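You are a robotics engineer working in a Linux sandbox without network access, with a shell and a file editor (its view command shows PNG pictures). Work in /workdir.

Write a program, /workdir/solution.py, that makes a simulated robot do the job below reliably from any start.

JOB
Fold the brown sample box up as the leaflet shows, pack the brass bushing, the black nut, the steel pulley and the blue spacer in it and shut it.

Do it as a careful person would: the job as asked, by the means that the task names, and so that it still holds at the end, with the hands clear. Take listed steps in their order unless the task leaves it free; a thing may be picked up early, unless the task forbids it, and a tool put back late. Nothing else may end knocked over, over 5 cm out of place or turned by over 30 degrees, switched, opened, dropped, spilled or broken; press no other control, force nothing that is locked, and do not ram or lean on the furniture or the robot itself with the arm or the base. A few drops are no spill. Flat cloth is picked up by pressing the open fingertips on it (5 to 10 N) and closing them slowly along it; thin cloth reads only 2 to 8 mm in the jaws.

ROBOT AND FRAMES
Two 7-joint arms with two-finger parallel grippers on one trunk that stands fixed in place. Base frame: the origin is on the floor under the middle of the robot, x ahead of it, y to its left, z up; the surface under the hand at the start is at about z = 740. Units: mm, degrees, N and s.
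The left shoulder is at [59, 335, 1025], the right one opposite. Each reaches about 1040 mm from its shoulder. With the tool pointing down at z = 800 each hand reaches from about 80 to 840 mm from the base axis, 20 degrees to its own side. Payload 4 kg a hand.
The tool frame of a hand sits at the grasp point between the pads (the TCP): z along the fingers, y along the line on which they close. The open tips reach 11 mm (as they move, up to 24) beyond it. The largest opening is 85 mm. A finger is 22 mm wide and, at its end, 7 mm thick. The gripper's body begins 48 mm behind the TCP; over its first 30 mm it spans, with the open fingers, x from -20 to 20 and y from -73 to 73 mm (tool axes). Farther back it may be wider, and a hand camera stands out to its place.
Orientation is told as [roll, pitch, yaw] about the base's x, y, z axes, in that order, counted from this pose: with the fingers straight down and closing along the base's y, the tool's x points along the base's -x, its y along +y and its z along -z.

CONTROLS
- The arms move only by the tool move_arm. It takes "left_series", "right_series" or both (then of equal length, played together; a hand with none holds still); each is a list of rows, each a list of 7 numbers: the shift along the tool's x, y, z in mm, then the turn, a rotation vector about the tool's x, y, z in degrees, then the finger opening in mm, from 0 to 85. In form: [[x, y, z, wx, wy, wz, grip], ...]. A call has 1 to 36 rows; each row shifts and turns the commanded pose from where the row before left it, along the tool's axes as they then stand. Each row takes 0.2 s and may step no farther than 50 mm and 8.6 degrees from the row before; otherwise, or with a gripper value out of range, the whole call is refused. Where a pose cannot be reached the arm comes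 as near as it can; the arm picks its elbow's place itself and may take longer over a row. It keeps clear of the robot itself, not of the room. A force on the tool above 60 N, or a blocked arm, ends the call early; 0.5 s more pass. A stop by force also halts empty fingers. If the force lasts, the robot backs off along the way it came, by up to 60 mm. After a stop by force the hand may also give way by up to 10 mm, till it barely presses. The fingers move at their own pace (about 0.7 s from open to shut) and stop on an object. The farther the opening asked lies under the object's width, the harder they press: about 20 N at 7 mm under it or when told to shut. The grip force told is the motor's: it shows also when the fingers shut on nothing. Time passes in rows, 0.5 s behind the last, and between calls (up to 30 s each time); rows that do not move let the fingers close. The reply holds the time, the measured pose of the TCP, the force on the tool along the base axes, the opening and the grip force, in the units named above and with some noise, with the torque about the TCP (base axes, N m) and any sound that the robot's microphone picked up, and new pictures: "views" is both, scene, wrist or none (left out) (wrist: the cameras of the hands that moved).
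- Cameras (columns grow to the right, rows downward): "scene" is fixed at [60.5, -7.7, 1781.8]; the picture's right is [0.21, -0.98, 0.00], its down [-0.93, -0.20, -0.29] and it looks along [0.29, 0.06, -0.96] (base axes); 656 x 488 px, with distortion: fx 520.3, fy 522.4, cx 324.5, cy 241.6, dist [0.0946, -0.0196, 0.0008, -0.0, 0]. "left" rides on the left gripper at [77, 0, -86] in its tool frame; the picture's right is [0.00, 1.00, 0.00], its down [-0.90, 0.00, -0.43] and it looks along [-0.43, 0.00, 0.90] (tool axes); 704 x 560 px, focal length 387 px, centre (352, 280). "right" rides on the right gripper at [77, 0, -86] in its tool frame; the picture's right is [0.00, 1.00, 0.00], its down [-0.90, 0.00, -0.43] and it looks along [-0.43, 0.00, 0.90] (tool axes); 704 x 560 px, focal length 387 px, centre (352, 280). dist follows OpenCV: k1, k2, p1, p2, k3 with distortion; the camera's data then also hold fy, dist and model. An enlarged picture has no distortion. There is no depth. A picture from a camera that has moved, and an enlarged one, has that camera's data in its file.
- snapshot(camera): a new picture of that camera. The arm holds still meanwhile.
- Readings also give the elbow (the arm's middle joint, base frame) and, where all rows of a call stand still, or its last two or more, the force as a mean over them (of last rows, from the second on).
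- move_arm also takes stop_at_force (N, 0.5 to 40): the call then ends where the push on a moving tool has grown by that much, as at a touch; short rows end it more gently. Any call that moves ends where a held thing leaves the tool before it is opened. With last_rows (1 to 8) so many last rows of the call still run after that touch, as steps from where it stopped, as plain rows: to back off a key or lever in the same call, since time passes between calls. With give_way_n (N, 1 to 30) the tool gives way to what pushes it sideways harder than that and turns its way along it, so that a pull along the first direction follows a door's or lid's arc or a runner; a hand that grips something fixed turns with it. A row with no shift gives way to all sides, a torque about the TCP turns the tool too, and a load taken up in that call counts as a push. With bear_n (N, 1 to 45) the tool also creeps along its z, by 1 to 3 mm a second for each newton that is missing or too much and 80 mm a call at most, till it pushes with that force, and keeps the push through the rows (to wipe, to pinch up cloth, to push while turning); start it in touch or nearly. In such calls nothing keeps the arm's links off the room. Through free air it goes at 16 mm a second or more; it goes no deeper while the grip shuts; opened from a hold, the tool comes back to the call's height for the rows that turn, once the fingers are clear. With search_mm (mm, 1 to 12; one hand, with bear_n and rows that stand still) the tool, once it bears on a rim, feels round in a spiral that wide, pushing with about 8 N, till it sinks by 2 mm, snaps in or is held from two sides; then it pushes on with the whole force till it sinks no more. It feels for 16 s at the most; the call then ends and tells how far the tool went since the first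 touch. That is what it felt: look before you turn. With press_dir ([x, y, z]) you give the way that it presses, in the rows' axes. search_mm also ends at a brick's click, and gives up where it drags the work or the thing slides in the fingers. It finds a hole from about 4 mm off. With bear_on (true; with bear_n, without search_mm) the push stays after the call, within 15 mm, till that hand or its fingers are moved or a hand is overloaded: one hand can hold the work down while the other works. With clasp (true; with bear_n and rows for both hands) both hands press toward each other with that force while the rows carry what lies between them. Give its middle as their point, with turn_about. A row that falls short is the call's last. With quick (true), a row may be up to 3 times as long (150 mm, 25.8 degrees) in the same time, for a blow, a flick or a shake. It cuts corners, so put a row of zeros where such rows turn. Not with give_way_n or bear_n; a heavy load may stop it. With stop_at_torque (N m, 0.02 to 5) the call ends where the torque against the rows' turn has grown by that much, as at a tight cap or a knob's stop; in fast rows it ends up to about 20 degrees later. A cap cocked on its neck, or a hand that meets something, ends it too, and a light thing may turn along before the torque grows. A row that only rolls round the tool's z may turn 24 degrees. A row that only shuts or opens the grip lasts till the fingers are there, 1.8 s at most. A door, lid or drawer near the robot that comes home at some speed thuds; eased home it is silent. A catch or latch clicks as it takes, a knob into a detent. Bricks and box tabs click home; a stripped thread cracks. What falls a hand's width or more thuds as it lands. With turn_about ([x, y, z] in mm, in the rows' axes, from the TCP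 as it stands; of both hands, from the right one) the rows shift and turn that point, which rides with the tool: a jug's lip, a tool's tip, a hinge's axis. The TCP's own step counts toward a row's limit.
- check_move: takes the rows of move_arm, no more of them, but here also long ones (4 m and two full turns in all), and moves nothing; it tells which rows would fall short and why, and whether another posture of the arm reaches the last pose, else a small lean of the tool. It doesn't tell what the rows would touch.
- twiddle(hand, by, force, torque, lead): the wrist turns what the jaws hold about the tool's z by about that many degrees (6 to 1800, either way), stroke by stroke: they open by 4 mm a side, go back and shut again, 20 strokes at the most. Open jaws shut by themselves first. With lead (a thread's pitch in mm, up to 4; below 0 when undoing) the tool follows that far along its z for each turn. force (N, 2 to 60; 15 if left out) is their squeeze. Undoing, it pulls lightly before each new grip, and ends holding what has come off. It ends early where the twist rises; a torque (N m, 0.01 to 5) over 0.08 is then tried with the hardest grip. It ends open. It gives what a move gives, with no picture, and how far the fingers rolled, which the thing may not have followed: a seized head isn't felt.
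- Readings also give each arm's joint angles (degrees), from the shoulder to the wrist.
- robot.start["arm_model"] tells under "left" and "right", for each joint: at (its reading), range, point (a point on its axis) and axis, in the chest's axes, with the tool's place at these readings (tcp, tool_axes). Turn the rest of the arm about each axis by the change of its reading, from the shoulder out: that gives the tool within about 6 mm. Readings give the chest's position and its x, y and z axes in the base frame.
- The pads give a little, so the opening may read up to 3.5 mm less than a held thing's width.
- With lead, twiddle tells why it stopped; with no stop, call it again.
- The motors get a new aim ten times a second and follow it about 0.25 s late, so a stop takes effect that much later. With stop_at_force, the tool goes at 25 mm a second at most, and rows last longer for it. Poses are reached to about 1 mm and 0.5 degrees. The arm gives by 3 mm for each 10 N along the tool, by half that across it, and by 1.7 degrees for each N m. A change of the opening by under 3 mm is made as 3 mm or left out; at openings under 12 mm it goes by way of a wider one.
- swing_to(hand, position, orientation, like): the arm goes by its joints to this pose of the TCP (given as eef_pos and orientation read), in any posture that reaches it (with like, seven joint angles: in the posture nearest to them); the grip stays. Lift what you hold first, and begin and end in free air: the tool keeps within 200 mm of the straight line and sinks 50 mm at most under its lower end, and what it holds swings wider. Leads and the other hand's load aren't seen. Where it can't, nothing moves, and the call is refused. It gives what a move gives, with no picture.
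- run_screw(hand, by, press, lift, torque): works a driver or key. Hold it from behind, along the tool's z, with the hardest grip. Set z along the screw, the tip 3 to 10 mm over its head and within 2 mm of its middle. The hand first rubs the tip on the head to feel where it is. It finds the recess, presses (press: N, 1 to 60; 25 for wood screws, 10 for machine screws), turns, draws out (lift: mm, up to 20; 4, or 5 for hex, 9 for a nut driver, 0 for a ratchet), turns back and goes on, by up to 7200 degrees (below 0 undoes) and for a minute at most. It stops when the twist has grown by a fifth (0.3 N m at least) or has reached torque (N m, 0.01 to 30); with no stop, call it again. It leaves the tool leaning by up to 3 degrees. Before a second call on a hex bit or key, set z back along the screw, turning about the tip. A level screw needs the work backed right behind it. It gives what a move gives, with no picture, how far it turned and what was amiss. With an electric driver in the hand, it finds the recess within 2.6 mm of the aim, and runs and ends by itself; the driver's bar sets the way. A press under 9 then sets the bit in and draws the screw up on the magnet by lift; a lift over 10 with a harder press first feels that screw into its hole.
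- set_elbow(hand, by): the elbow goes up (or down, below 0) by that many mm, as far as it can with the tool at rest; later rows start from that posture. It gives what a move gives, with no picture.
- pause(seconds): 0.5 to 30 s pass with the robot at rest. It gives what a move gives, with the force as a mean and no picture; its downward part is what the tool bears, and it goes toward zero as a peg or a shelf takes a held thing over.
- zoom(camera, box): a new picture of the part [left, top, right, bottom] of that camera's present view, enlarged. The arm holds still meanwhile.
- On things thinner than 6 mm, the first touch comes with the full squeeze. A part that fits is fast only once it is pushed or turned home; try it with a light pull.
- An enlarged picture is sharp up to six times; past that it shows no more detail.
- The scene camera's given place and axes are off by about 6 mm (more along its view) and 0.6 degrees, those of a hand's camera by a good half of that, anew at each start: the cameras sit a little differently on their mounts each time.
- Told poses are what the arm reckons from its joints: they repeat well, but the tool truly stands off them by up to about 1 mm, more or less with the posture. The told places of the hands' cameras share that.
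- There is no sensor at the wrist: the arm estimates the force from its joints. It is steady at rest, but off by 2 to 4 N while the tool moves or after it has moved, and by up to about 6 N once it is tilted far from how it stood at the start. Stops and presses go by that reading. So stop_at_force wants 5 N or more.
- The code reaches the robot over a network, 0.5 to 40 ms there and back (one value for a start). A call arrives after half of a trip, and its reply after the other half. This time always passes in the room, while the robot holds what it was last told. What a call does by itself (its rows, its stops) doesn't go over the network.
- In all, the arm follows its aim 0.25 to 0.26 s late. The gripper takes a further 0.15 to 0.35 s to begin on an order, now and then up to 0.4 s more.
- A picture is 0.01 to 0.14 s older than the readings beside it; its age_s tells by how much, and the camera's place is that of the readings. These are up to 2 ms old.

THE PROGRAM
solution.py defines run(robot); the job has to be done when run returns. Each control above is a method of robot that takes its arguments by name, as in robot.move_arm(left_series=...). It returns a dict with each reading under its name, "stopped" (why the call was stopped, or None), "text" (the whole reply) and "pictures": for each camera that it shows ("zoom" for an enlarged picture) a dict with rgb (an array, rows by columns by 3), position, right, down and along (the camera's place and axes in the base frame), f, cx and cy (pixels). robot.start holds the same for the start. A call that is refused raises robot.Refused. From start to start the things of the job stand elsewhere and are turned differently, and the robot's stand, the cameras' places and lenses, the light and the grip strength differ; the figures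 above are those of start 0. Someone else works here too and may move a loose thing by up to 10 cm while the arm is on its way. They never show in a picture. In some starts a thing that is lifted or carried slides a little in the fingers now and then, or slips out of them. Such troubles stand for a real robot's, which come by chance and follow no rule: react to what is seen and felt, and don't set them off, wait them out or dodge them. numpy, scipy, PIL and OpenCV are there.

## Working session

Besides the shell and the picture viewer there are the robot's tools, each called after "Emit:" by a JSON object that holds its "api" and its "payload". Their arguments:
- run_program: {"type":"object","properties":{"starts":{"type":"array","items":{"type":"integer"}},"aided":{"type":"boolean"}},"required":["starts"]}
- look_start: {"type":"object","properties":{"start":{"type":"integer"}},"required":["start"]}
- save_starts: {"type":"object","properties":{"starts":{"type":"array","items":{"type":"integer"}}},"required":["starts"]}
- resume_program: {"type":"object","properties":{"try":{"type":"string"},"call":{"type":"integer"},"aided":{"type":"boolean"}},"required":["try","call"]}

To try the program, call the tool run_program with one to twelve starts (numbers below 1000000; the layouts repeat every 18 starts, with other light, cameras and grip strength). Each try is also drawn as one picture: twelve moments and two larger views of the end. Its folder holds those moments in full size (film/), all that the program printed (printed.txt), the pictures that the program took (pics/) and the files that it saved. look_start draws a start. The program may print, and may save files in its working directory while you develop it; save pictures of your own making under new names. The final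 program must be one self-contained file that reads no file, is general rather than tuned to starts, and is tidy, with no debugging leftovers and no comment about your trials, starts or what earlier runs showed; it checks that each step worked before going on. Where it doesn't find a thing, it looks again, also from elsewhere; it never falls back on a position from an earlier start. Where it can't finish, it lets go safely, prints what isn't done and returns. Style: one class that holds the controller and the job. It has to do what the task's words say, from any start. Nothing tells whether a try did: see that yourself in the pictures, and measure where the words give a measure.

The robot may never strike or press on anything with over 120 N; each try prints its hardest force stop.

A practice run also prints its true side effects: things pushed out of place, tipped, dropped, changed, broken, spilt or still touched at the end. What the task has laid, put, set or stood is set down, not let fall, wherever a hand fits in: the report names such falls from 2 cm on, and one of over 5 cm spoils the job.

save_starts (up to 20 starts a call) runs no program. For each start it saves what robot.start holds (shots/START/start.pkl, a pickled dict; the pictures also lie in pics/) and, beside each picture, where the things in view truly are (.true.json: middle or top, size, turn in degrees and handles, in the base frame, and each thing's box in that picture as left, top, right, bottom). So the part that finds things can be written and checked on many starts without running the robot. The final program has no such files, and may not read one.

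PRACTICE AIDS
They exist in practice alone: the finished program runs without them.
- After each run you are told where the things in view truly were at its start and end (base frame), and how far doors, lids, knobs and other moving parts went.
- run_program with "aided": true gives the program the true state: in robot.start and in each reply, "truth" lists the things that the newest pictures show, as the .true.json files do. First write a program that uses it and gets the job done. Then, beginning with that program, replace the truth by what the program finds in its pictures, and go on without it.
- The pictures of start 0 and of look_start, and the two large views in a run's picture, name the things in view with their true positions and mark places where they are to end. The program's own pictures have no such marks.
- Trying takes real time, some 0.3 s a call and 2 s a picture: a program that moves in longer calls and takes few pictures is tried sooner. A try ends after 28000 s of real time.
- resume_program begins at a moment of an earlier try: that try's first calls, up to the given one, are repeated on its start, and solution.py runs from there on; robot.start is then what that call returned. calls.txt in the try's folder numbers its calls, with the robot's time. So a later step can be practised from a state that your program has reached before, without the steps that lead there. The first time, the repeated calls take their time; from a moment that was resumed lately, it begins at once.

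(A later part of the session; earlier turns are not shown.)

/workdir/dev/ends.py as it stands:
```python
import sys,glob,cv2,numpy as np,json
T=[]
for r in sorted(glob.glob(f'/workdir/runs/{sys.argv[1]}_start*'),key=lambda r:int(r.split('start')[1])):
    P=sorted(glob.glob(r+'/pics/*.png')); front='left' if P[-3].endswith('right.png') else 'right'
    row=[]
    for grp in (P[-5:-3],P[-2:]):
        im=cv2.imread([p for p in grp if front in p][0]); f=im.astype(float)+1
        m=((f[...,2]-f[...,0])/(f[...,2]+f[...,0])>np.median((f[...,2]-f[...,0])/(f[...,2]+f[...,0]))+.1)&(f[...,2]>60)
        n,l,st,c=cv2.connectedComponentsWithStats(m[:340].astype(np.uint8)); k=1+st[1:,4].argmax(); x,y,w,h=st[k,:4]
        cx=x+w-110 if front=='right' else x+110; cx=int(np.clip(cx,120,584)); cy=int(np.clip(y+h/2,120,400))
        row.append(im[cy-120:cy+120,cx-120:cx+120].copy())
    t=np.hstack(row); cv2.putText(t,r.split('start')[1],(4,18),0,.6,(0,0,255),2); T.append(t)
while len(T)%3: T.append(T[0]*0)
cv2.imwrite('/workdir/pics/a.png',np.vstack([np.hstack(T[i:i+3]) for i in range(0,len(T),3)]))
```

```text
truly, parts that move: brown sample box right lid wing turns from 90 (shut) to 0 (open) degrees: 0 at the start, -0.1 to 157.3 on the way, 92.5 at the end; brown sample box right back ear turns from 90 (shut) to 0 (open) degrees: 0 at the start, -77.2 to 164.2 on the way, 91 at the end; brown sample box lid turns from 90 (shut) to 0 (open) degrees: 0 at the start, -0.2 to 92.1 on the way, 92.1 at the end; brown sample box lid flap turns from 90 (shut) to 0 (open) degrees: 0 at the start, 0 to 140.5 on the way, 87.5 at the end; brown sample box left front ear turns from 90 (shut) to 0 (open) degrees: -0 at the start, -74.3 to 156.5 on the way, 89.6 at the end; brown sample box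 back wall turns from 90 (shut) to 0 (open) degrees: -0 at the start, -0.1 to 91.1 on the way, 87.4 at the end; brown sample box wall top turns from 90 (shut) to 0 (open) degrees: -0 at the start, -0 to 98.5 on the way, 87.4 at the end; brown sample box inner wall turns from 90 (shut) to 0 (open) degrees: 0 at the start, -0.7 to 100.5 on the way, 91.7 at the end
The box is folded, packed and shut.

start 81: the program ran to its end; ended at 1226 s after 516 calls; force stops 0; side effects: none; picture: runs/077_start81/film.png
truly, at the start (base frame, mm): brown sample box middle [495.0, 18.0, 741.0], turned 49.0 degrees; brass bushing middle [448.0, 400.0, 750.0], turned -80.0 degrees; brown sample box inside top [494.0, 19.0, 743.0], turned 49.0 degrees; black nut middle [613.0, 204.0, 748.0], turned 17.0 degrees; steel pulley middle [462.0, -340.0, 749.0], turned 170.0 degrees; blue spacer middle [394.0, -164.0, 749.0], turned 41.0 degrees; brown sample box left front ear middle [503.0, -129.0, 741.0], turned to -0.0 degrees (shut 90.0, open 0.0); brown sample box right back ear middle [489.0, 164.0, 741.0], turned to 0.0 degrees (shut 90.0, open 0.0); brown sample box right lid wing middle [407.0, 221.0, 741.0], turned to 0.0 degrees (shut 90.0, open 0.0); brown sample box right side middle [564.0, 98.0, 741.0], turned to -0.0 degrees (shut 90.0, open 0.0); brown sample box left side middle [426.0, -62.0, 741.0], turned to 0.0 degrees (shut 90.0, open 0.0); brown sample box inner wall middle [612.0, -84.0, 741.0], turned to 0.0 degrees (shut 90.0, open 0.0); brown sample box wall top middle [592.0, -66.0, 741.0], turned to -0.0 degrees (shut 90.0, open 0.0); brown sample box front wall middle [571.0, -48.0, 741.0], turned to -0.0 degrees (shut 90.0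, open 0.0); brown sample box back wall middle [419.0, 84.0, 741.0], turned to -0.0 degrees (shut 90.0, open 0.0); brown sample box lid middle [347.0, 147.0, 741.0], turned to -0.0 degrees (shut 90.0, open 0.0)
truly, at the end (base frame, mm): brown sample box wall top middle [477.0, -107.0, 790.0], turned to 86.2 degrees (shut 90.0, open 0.0); brown sample box lid flap middle [477.0, -99.0, 773.0], turned to 88.2 degrees (shut 90.0, open 0.0); brown sample box front wall middle [477.0, -110.0, 766.0], turned to 89.4 degrees (shut 90.0, open 0.0); brown sample box inner wall middle [477.0, -103.0, 766.0], turned to 92.9 degrees (shut 90.0, open 0.0); brown sample box lid middle [478.0, -26.0, 791.0], turned to 91.3 degrees (shut 90.0, open 0.0); brown sample box left lid wing middle [401.0, -29.0, 773.0], turned to 92.1 degrees (shut 90.0, open 0.0); brown sample box left side middle [396.0, -33.0, 766.0], turned to 90.1 degrees (shut 90.0, open 0.0); brown sample box right lid wing middle [553.0, -31.0, 773.0], turned to 93.7 degrees (shut 90.0, open 0.0); brown sample box right side middle [559.0, -35.0, 766.0], turned to 90.4 degrees (shut 90.0, open 0.0); brown sample box back wall middle [479.0, 44.0, 766.0], turned to 87.4 degrees (shut 90.0, open 0.0); leaflet middle [825.0, 181.0, 873.0], turned -96.0 degrees
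truly, parts that move: brown sample box left front ear turns from 90 (shut) to 0 (open) degrees: -0 at the start, -76.7 to 156.8 on the way, 89.6 at the end; brown sample box right back ear turns from 90 (shut) to 0 (open) degrees: 0 at the start, -73.2 to 161 on the way, 93.3 at the end; brown sample box right lid wing turns from 90 (shut) to 0 (open) degrees: 0 at the start, 0 to 159.1 on the way, 93.7 at the end; brown sample box right side turns from 90 (shut) to 0 (open) degrees: -0 at the start, -0 to 159.2 on the way, 90.4 at the end; brown sample box left side turns from 90 (shut) to 0 (open) degrees: 0 at the start, 0 to 160.3 on the way, 90.1 at the end; brown sample box inner wall turns from 90 (shut) to 0 (open) degrees: 0 at the start, -0.8 to 100 on the way, 92.9 at the end; brown sample box wall top turns from 90 (shut) to 0 (open) degrees: -0 at the start, -0 to 97.1 on the way, 86.2 at the end; brown sample box front wall turns from 90 (shut) to 0 (open) degrees: -0 at the start, -0.1 to 90.6 on the way, 89.4 at the end
The box is folded, packed and shut.

start 86: the program ran to its end; ended at 1112 s after 470 calls; force stops 0; side effects: none; picture: runs/077_start86/film.png
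truly, at the start (base frame, mm): brown sample box middle [499.0, -65.0, 741.0], turned 17.0 degrees; brass bushing middle [579.0, 277.0, 750.0], turned -112.0 degrees; brown sample box inside top [498.0, -63.0, 743.0], turned 17.0 degrees; black nut middle [429.0, 333.0, 748.0], turned -174.0 degrees; steel pulley middle [613.0, -265.0, 749.0], turned -92.0 degrees; blue spacer middle [750.0, -359.0, 749.0], turned 153.0 degrees; brown sample box right lid wing middle [530.0, 154.0, 741.0], turned to 0.0 degrees (shut 90.0, open 0.0); brown sample box lid middle [440.0, 123.0, 741.0], turned to 0.0 degrees (shut 90.0, open 0.0); brown sample box lid flap middle [412.0, 209.0, 741.0], turned to 0.0 degrees (shut 90.0, open 0.0); brown sample box right back ear middle [569.0, 63.0, 741.0], turned to 0.0 degrees (shut 90.0, open 0.0); brown sample box back wall middle [468.0, 32.0, 741.0], turned to -0.0 degrees (shut 90.0, open 0.0); brown sample box left lid wing middle [348.0, 97.0, 741.0], turned to 0.0 degrees (shut 90.0, open 0.0); brown sample box right side middle [599.0, -33.0, 741.0], turned to -0.0 degrees (shut 90.0, open 0.0); brown sample box left front ear middle [429.0, -194.0, 741.0], turned to -0.0 degrees (shut 90.0, open 0.0); brown sample box left back ear middle [368.0, -1.0, 741.0], turned to 0.0 degrees (shut 90.0, open 0.0); brown sample box left side middle [398.0, -96.0, 741.0], turned to -0.0 degrees (shut 90.0, open 0.0)
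truly, at the end (base frame, mm): brown sample box wall top middle [482.0, -111.0, 790.0], turned to 87.6 degrees (shut 90.0, open 0.0); brown sample box lid flap middle [482.0, -103.0, 769.0], turned to 86.9 degrees (shut 90.0, open 0.0); brown sample box front wall middle [482.0, -114.0, 766.0], turned to 89.4 degrees (shut 90.0, open 0.0); brown sample box inner wall middle [482.0, -107.0, 766.0], turned to 91.5 degrees (shut 90.0, open 0.0); brown sample box lid middle [481.0, -30.0, 789.0], turned to 92.7 degrees (shut 90.0, open 0.0); brown sample box left lid wing middle [405.0, -35.0, 771.0], turned to 92.6 degrees (shut 90.0, open 0.0); brown sample box left side middle [399.0, -39.0, 766.0], turned to 90.4 degrees (shut 90.0, open 0.0); brown sample box right lid wing middle [556.0, -32.0, 771.0], turned to 93.8 degrees (shut 90.0, open 0.0); brown sample box right side middle [562.0, -36.0, 766.0], turned to 90.3 degrees (shut 90.0, open 0.0); brown sample box back wall middle [480.0, 40.0, 766.0], turned to 87.5 degrees (shut 90.0, open 0.0)
truly, parts that move: brown sample box right lid wing turns from 90 (shut) to 0 (open) degrees: 0 at the start, 0 to 159.6 on the way, 93.8 at the end; brown sample box lid turns from 90 (shut) to 0 (open) degrees: 0 at the start, -0.3 to 92.7 on the way, 92.7 at the end; brown sample box lid flap turns from 90 (shut) to 0 (open) degrees: 0 at the start, 0 to 142.3 on the way, 86.9 at the end; brown sample box right back ear turns from 90 (shut) to 0 (open) degrees: 0 at the start, -74.9 to 158.8 on the way, 92.1 at the end; brown sample box back wall turns from 90 (shut) to 0 (open) degrees: -0 at the start, -0.1 to 91.1 on the way, 87.5 at the end; brown sample box left lid wing turns from 90 (shut) to 0 (open) degrees: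 0 at the start, 0 to 157.3 on the way, 92.6 at the end; brown sample box right side turns from 90 (shut) to 0 (open) degrees: -0 at the start, -0 to 159.7 on the way, 90.3 at the end; brown sample box left front ear turns from 90 (shut) to 0 (open) degrees: -0 at the start, -78.7 to 158.2 on the way, 89.6 at the end
The box is folded, packed and shut.

start 89: the program ran to its end; ended at 1179 s after 501 calls; force stops 0; side effects: none; picture: runs/077_start89/film.png
truly, at the start (base frame, mm): brown sample box middle [509.0, -29.0, 741.0], turned -5.0 degrees; brass bushing middle [431.0, 341.0, 750.0], turned -6.0 degrees; brown sample box inside top [509.0, -27.0, 743.0], turned -5.0 degrees; black nut middle [720.0, 322.0, 748.0], turned 85.0 degrees; steel pulley middle [591.0, -392.0, 749.0], turned -105.0 degrees; blue spacer middle [752.0, -219.0, 749.0], turned -139.0 degrees; brown sample box lid middle [526.0, 167.0, 741.0], turned to 0.0 degrees (shut 90.0, open 0.0); brown sample box lid flap middle [534.0, 257.0, 741.0], turned to 0.0 degrees (shut 90.0, open 0.0); brown sample box left lid wing middle [432.0, 178.0, 741.0], turned to 0.0 degrees (shut 90.0, open 0.0); brown sample box right lid wing middle [621.0, 161.0, 741.0], turned to 0.0 degrees (shut 90.0, open 0.0); brown sample box back wall middle [518.0, 72.0, 741.0], turned to -0.0 degrees (shut 90.0, open 0.0); brown sample box inner wall middle [495.0, -183.0, 741.0], turned to 0.0 degrees (shut 90.0, open 0.0); brown sample box wall top middle [497.0, -156.0, 741.0], turned to -0.0 degrees (shut 90.0, open 0.0); brown sample box front wall middle [500.0, -129.0, 741.0], turned to -0.0 degrees (shut 90.0, open 0.0); brown sample box left back ear middle [413.0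, 81.0, 741.0], turned to 0.0 degrees (shut 90.0, open 0.0); brown sample box right front ear middle [605.0, -140.0, 741.0], turned to -0.0 degrees (shut 90.0, open 0.0)
truly, at the end (base frame, mm): brown sample box wall top middle [537.0, -114.0, 790.0], turned to 88.6 degrees (shut 90.0, open 0.0); brown sample box lid flap middle [537.0, -106.0, 770.0], turned to 87.1 degrees (shut 90.0, open 0.0); brown sample box front wall middle [537.0, -117.0, 766.0], turned to 89.4 degrees (shut 90.0, open 0.0); brown sample box inner wall middle [537.0, -110.0, 766.0], turned to 90.5 degrees (shut 90.0, open 0.0); brown sample box lid middle [539.0, -34.0, 789.0], turned to 92.5 degrees (shut 90.0, open 0.0); brown sample box left lid wing middle [463.0, -34.0, 771.0], turned to 92.1 degrees (shut 90.0, open 0.0); brown sample box left side middle [458.0, -38.0, 766.0], turned to 90.4 degrees (shut 90.0, open 0.0); brown sample box right lid wing middle [615.0, -39.0, 771.0], turned to 94.2 degrees (shut 90.0, open 0.0); brown sample box right side middle [621.0, -43.0, 766.0], turned to 90.3 degrees (shut 90.0, open 0.0); brown sample box back wall middle [542.0, 37.0, 766.0], turned to 87.6 degrees (shut 90.0, open 0.0)
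truly, parts that move: brown sample box lid turns from 90 (shut) to 0 (open) degrees: 0 at the start, -0.2 to 92.5 on the way, 92.5 at the end; brown sample box lid flap turns from 90 (shut) to 0 (open) degrees: 0 at the start, 0 to 141.8 on the way, 87.1 at the end; brown sample box left lid wing turns from 90 (shut) to 0 (open) degrees: 0 at the start, 0 to 156.5 on the way, 92.1 at the end; brown sample box right lid wing turns from 90 (shut) to 0 (open) degrees: 0 at the start, 0 to 160.1 on the way, 94.2 at the end; brown sample box back wall turns from 90 (shut) to 0 (open) degrees: -0 at the start, -0.1 to 91.1 on the way, 87.6 at the end; brown sample box inner wall turns from 90 (shut) to 0 (open) degrees: 0 at the start, -0.7 to 100.9 on the way, 90.5 at the end; brown sample box wall top turns from 90 (shut) to 0 (open) degrees: -0 at the start, -0 to 98.4 on the way, 88.6 at the end; brown sample box front wall turns from 90 (shut) to 0 (open) degrees: -0 at the start, -0.1 to 90.7 on the way, 89.4 at the end
The box is folded, packed and shut.

start 90: the program ran to its end; ended at 1120 s after 469 calls; force stops 0; side effects: none; picture: runs/077_start90/film.png
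truly, at the start (base frame, mm): brown sample box middle [398.0, 67.0, 741.0], turned 153.0 degrees; brass bushing middle [356.0, 457.0, 750.0], turned 89.0 degrees; brown sample box inside top [397.0, 66.0, 743.0], turned 153.0 degrees; black nut middle [428.0, 307.0, 748.0], turned 138.0 degrees; steel pulley middle [579.0, -226.0, 749.0], turned 157.0 degrees; blue spacer middle [393.0, -310.0, 749.0], turned 96.0 degrees; brown sample box inner wall middle [469.0, 205.0, 741.0], turned to 0.0 degrees (shut 90.0, open 0.0); brown sample box wall top middle [456.0, 181.0, 741.0], turned to -0.0 degrees (shut 90.0, open 0.0); brown sample box front wall middle [444.0, 157.0, 741.0], turned to -0.0 degrees (shut 90.0, open 0.0); brown sample box right front ear middle [351.0, 207.0, 741.0], turned to -0.0 degrees (shut 90.0, open 0.0); brown sample box left front ear middle [538.0, 110.0, 741.0], turned to -0.0 degrees (shut 90.0, open 0.0); leaflet middle [690.0, 98.0, 873.0], turned -92.0 degrees; brown sample box left back ear middle [445.0, -70.0, 741.0], turned to 0.0 degrees (shut 90.0, open 0.0); brown sample box left lid wing middle [391.0, -153.0, 741.0], turned to 0.0 degrees (shut 90.0, open 0.0); brown sample box left side middle [491.0, 19.0, 741.0], turned to -0.0 degrees (shut 90.0, open 0.0); brown sample box back wall middle [351.0, -22.0, 741.0], turned to -0.0 degrees (shut 90.0, open 0.0)
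truly, at the end (base frame, mm): brown sample box wall top middle [390.0, 108.0, 790.0], turned to 86.8 degrees (shut 90.0, open 0.0); brown sample box lid flap middle [389.0, 100.0, 771.0], turned to 87.4 degrees (shut 90.0, open 0.0); brown sample box front wall middle [390.0, 112.0, 766.0], turned to 89.4 degrees (shut 90.0, open 0.0); brown sample box inner wall middle [389.0, 104.0, 766.0], turned to 92.3 degrees (shut 90.0, open 0.0); brown sample box lid middle [389.0, 28.0, 790.0], turned to 92.2 degrees (shut 90.0, open 0.0); brown sample box right lid wing middle [313.0, 31.0, 772.0], turned to 94.0 degrees (shut 90.0, open 0.0); brown sample box right side middle [308.0, 35.0, 766.0], turned to 90.2 degrees (shut 90.0, open 0.0); brown sample box left lid wing middle [465.0, 30.0, 772.0], turned to 94.4 degrees (shut 90.0, open 0.0); brown sample box left side middle [470.0, 34.0, 766.0], turned to 90.3 degrees (shut 90.0, open 0.0); brown sample box back wall middle [389.0, -43.0, 766.0], turned to 87.5 degrees (shut 90.0, open 0.0); leaflet middle [690.0, 98.0, 873.0], turned -92.0 degrees
truly, parts that move: brown sample box inner wall turns from 90 (shut) to 0 (open) degrees: 0 at the start, -0.7 to 109.4 on the way, 92.3 at the end; brown sample box wall top turns from 90 (shut) to 0 (open) degrees: -0 at the start, -0 to 98.3 on the way, 86.8 at the end; brown sample box front wall turns from 90 (shut) to 0 (open) degrees: -0 at the start, -0 to 90.7 on the way, 89.4 at the end; brown sample box right front ear turns from 90 (shut) to 0 (open) degrees: -0 at the start, -78.9 to 156.6 on the way, 89.6 at the end; brown sample box left front ear turns from 90 (shut) to 0 (open) degrees: -0 at the start, -75.5 to 158.3 on the way, 89.6 at the end; brown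 sample box left back ear turns from 90 (shut) to 0 (open) degrees: 0 at the start, -75.5 to 160.7 on the way, 91 at the end; brown sample box left lid wing turns from 90 (shut) to 0 (open) degrees: 0 at the start, 0 to 160.4 on the way, 94.4 at the end; brown sample box left side turns from 90 (shut) to 0 (open) degrees: -0 at the start, -0 to 159.9 on the way, 90.3 at the end
The box is folded, packed and shut.

start 92: the program ran to its end; ended at 1258 s after 556 calls; force stops 0; side effects: none; picture: runs/077_start92/film.png
truly, at the start (base frame, mm): brown sample box middle [401.0, -33.0, 741.0], turned 172.0 degrees; brown sample box inside top [401.0, -34.0, 743.0], turned 172.0 degrees; black nut middle [458.0, 258.0, 748.0], turned -18.0 degrees; steel pulley middle [514.0, -327.0, 749.0], turned 147.0 degrees; blue spacer middle [470.0, -452.0, 749.0], turned -40.0 degrees; leaflet middle [656.0, 48.0, 873.0], turned -89.0 degrees; brown sample box left lid wing middle [469.0, -243.0, 741.0], turned to 0.0 degrees (shut 90.0, open 0.0); brown sample box lid middle [375.0, -227.0, 741.0], turned to 0.0 degrees (shut 90.0, open 0.0); brown sample box lid flap middle [362.0, -317.0, 741.0], turned to 0.0 degrees (shut 90.0, open 0.0); brown sample box inner wall middle [423.0, 121.0, 741.0], turned to 0.0 degrees (shut 90.0, open 0.0); brown sample box left back ear middle [492.0, -146.0, 741.0], turned to 0.0 degrees (shut 90.0, open 0.0); brown sample box left front ear middle [520.0, 54.0, 741.0], turned to -0.0 degrees (shut 90.0, open 0.0); brown sample box wall top middle [419.0, 94.0, 741.0], turned to -0.0 degrees (shut 90.0, open 0.0); brown sample box front wall middle [415.0, 67.0, 741.0], turned to -0.0 degrees (shut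 90.0, open 0.0); brown sample box back wall middle [388.0, -133.0, 741.0], turned to -0.0 degrees (shut 90.0, open 0.0); brown sample box right lid wing middle [280.0, -217.0, 741.0], turned to 0.0 degrees (shut 90.0, open 0.0)
truly, at the end (base frame, mm): brown sample box wall top middle [358.0, 122.0, 790.0], turned to 88.0 degrees (shut 90.0, open 0.0); brown sample box lid flap middle [358.0, 113.0, 770.0], turned to 87.3 degrees (shut 90.0, open 0.0); brown sample box front wall middle [358.0, 125.0, 766.0], turned to 89.4 degrees (shut 90.0, open 0.0); brown sample box inner wall middle [358.0, 118.0, 766.0], turned to 91.1 degrees (shut 90.0, open 0.0); brown sample box lid middle [359.0, 41.0, 790.0], turned to 92.3 degrees (shut 90.0, open 0.0); brown sample box right lid wing middle [283.0, 44.0, 771.0], turned to 93.3 degrees (shut 90.0, open 0.0); brown sample box right side middle [277.0, 48.0, 766.0], turned to 90.4 degrees (shut 90.0, open 0.0); brown sample box left lid wing middle [434.0, 45.0, 771.0], turned to 94.8 degrees (shut 90.0, open 0.0); brown sample box left side middle [440.0, 49.0, 766.0], turned to 89.9 degrees (shut 90.0, open 0.0); brown sample box back wall middle [359.0, -29.0, 766.0], turned to 87.5 degrees (shut 90.0, open 0.0); leaflet middle [656.0, 48.0, 873.0], turned -89.0 degrees
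truly, parts that move: brown sample box left lid wing turns from 90 (shut) to 0 (open) degrees: 0 at the start, 0 to 161.4 on the way, 94.8 at the end; brown sample box lid turns from 90 (shut) to 0 (open) degrees: 0 at the start, -0.1 to 92.3 on the way, 92.3 at the end; brown sample box lid flap turns from 90 (shut) to 0 (open) degrees: 0 at the start, 0 to 142.2 on the way, 87.3 at the end; brown sample box inner wall turns from 90 (shut) to 0 (open) degrees: 0 at the start, -0.5 to 101.4 on the way, 91.1 at the end; brown sample box left back ear turns from 90 (shut) to 0 (open) degrees: 0 at the start, -75.9 to 162.1 on the way, 90.8 at the end; brown sample box left front ear turns from 90 (shut) to 0 (open) degrees: -0 at the start, -76 to 153.8 on the way, 89.6 at the end; brown sample box wall top turns from 90 (shut) to 0 (open) degrees: -0 at the start, -0 to 98.2 on the way, 88 at the end; brown sample box front wall turns from 90 (shut) to 0 (open) degrees: -0 at the start, -0.1 to 90.6 on the way, 89.4 at the end
Interrupted while packing part 2: the black nut is not in the fingers
Interrupted while packing part 2: the black nut is not in the fingers
The box is folded, packed and shut.

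start 93: the program ran to its end; ended at 1220 s after 525 calls; force stops 0; side effects: none; picture: runs/077_start93/film.png
truly, at the start (base frame, mm): brown sample box middle [385.0, 141.0, 741.0], turned 5.0 degrees; brass bushing middle [518.0, 502.0, 750.0], turned -176.0 degrees; brown sample box inside top [385.0, 142.0, 743.0], turned 5.0 degrees; black nut middle [575.0, 376.0, 748.0], turned -138.0 degrees; steel pulley middle [382.0, -255.0, 749.0], turned 53.0 degrees; blue spacer middle [620.0, 88.0, 749.0], turned -141.0 degrees; brown sample box wall top middle [395.0, 13.0, 741.0], turned to -0.0 degrees (shut 90.0, open 0.0); brown sample box inner wall middle [397.0, -14.0, 741.0], turned to 0.0 degrees (shut 90.0, open 0.0); brown sample box front wall middle [393.0, 40.0, 741.0], turned to -0.0 degrees (shut 90.0, open 0.0); brown sample box lid middle [370.0, 336.0, 741.0], turned to 0.0 degrees (shut 90.0, open 0.0); brown sample box right lid wing middle [464.0, 347.0, 741.0], turned to 0.0 degrees (shut 90.0, open 0.0); brown sample box left front ear middle [288.0, 30.0, 741.0], turned to -0.0 degrees (shut 90.0, open 0.0); brown sample box lid flap middle [362.0, 427.0, 741.0], turned to 0.0 degrees (shut 90.0, open 0.0); brown sample box right front ear middle [498.0, 47.0, 741.0], turned to -0.0 degrees (shut 90.0, open 0.0); brown sample box back wall middle [377.0, 241.0, 741.0], turned to -0.0 degrees (shut 90.0, open 0.0); brown sample box right back ear middle [482.0, 249.0, 741.0], turned to 0.0 degrees (shut 90.0, open 0.0)
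truly, at the end (base frame, mm): brown sample box wall top middle [439.0, -105.0, 790.0], turned to 88.6 degrees (shut 90.0, open 0.0); brown sample box lid flap middle [439.0, -96.0, 771.0], turned to 87.2 degrees (shut 90.0, open 0.0); brown sample box front wall middle [439.0, -108.0, 766.0], turned to 89.4 degrees (shut 90.0, open 0.0); brown sample box inner wall middle [439.0, -101.0, 766.0], turned to 90.6 degrees (shut 90.0, open 0.0); brown sample box lid middle [441.0, -24.0, 790.0], turned to 92.3 degrees (shut 90.0, open 0.0); brown sample box left lid wing middle [364.0, -25.0, 771.0], turned to 91.6 degrees (shut 90.0, open 0.0); brown sample box left side middle [359.0, -29.0, 766.0], turned to 90.3 degrees (shut 90.0, open 0.0); brown sample box right lid wing middle [516.0, -29.0, 772.0], turned to 93.9 degrees (shut 90.0, open 0.0); brown sample box right side middle [522.0, -33.0, 766.0], turned to 90.1 degrees (shut 90.0, open 0.0); brown sample box back wall middle [443.0, 47.0, 766.0], turned to 87.4 degrees (shut 90.0, open 0.0); blue hose plug middle [408.0, -499.0, 748.0], turned 180.0 degrees; black hose plug middle [364.0, -499.0, 748.0], turned 180.0 degrees; green hose plug middle [452.0, -499.0, 748.0], turned 180.0 degrees; red hose plug middle [320.0, -499.0, 748.0], turned 180.0 degrees
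truly, parts that move: brown sample box wall top turns from 90 (shut) to 0 (open) degrees: -0 at the start, -0.1 to 98.4 on the way, 88.6 at the end; brown sample box inner wall turns from 90 (shut) to 0 (open) degrees: 0 at the start, -0.8 to 100.1 on the way, 90.6 at the end; brown sample box front wall turns from 90 (shut) to 0 (open) degrees: -0 at the start, -0 to 90.7 on the way, 89.4 at the end; brown sample box lid turns from 90 (shut) to 0 (open) degrees: 0 at the start, -0.1 to 92.4 on the way, 92.3 at the end; brown sample box right lid wing turns from 90 (shut) to 0 (open) degrees: 0 at the start, 0 to 159.5 on the way, 93.9 at the end; brown sample box left front ear turns from 90 (shut) to 0 (open) degrees: -0 at the start, -77.1 to 160.1 on the way, 89.6 at the end; brown sample box lid flap turns from 90 (shut) to 0 (open) degrees: 0 at the start, 0 to 140.2 on the way, 87.2 at the end; brown sample box right front ear turns from 90 (shut) to 0 (open) degrees: -0 at the start, -74.3 to 155.9 on the way, 89.6 at the end
Interrupted while packing part 1: the brass bushing is not in the fingers
The box is folded, packed and shut.
```

```bash
cd /workdir && md5sum solution.py && python dev/ends.py 077 && ls -la pics/a.png && for d in runs/077_*; do echo "$d: $(grep -v '^The box is' $d/printed.txt | tr '\n' ';')"; done
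```

```text
f1ee731756c17dcddfa2b2a7ca739a7f  solution.py
-rw-r--r-- 1 agent agent 2081899 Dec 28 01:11 pics/a.png
runs/077_start72: 
runs/077_start73: 
runs/077_start74: 
runs/077_start75: Interrupted while packing part 4: it has moved;
runs/077_start76: Interrupted while packing part 2: the black nut is not in the fingers;Interrupted while packing part 3: it has moved;
runs/077_start77: 
runs/077_start81: 
runs/077_start86: 
runs/077_start89: 
runs/077_start90: 
runs/077_start92: Interrupted while packing part 2: the black nut is not in the fingers;Interrupted while packing part 2: the black nut is not in the fingers;
runs/077_start93: Interrupted while packing part 1: the brass bushing is not in the fingers;
```

View /workdir/pics/a.png

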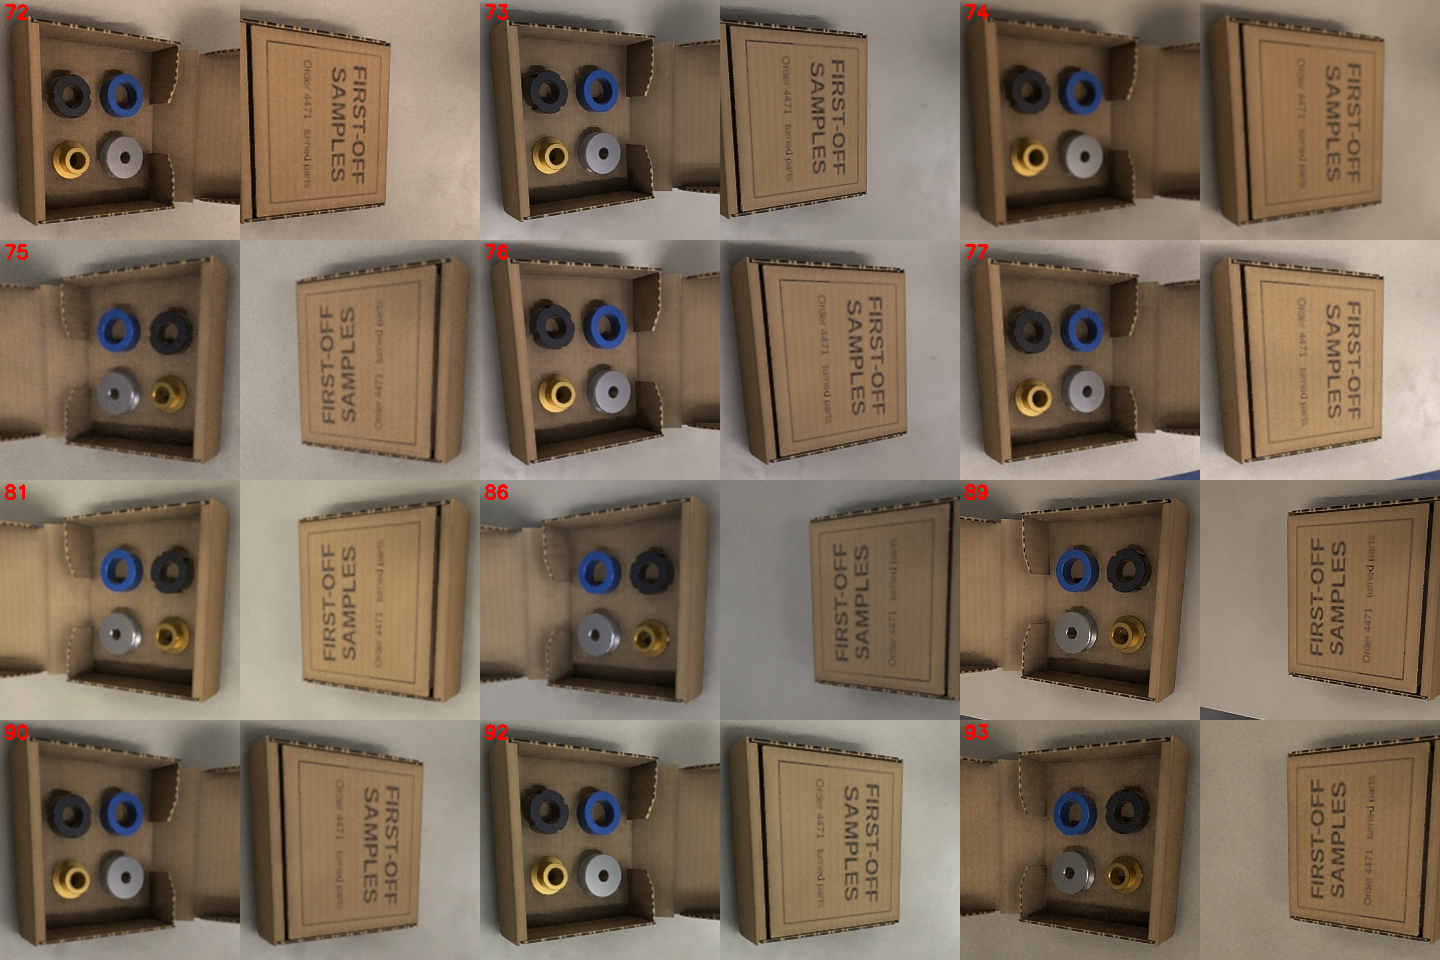

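```bash
cd /workdir && for d in runs/076_* runs/077_*; do n=$(grep -c "not in the fingers" $d/printed.txt); m=$(grep -c "moved" $d/printed.txt); if [ "$n" != 0 ] || [ "$m" != 0 ]; then echo "== $d lost=$n moved=$m"; grep -v "^The box is" $d/printed.txt; grep -n -i -E "left the tool|thud" $d/calls.txt | cut -c1-200; fi; done; ls runs/077_start92; sed -n 1,5p runs/077_start92/calls.txt | cut -c1-200; md5sum solution.py
```

```text
== runs/076_start60 lost=1 moved=0
Interrupted while packing part 1: the brass bushing is not in the fingers
== runs/076_start61 lost=0 moved=1
Interrupted while setting the black nut aside: it has moved
== runs/076_start67 lost=1 moved=0
Interrupted while setting the steel pulley aside: the steel pulley is not in the fingers
== runs/076_start68 lost=1 moved=0
Interrupted while setting the steel pulley aside: the steel pulley is not in the fingers
== runs/076_start70 lost=1 moved=0
Interrupted while setting the black nut aside: the black nut is not in the fingers
== runs/076_start71 lost=1 moved=0
Interrupted while packing part 4: the blue spacer is not in the fingers
== runs/077_start75 lost=0 moved=1
Interrupted while packing part 4: it has moved
== runs/077_start76 lost=1 moved=1
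Interrupted while packing part 2: the black nut is not in the fingers
Interrupted while packing part 3: it has moved
== runs/077_start92 lost=2 moved=0
Interrupted while packing part 2: the black nut is not in the fingers
Interrupted while packing part 2: the black nut is not in the fingers
== runs/077_start93 lost=1 moved=0
Interrupted while packing part 1: the brass bushing is not in the fingers
calls.txt
film
film.png
pics
printed.txt
solution.py
1 1.0 s move_arm
2 13.6 s swing_to
3 14.7 s move_arm
4 26.6 s swing_to
5 26.6 s snapshot
f1ee731756c17dcddfa2b2a7ca739a7f  solution.py
```

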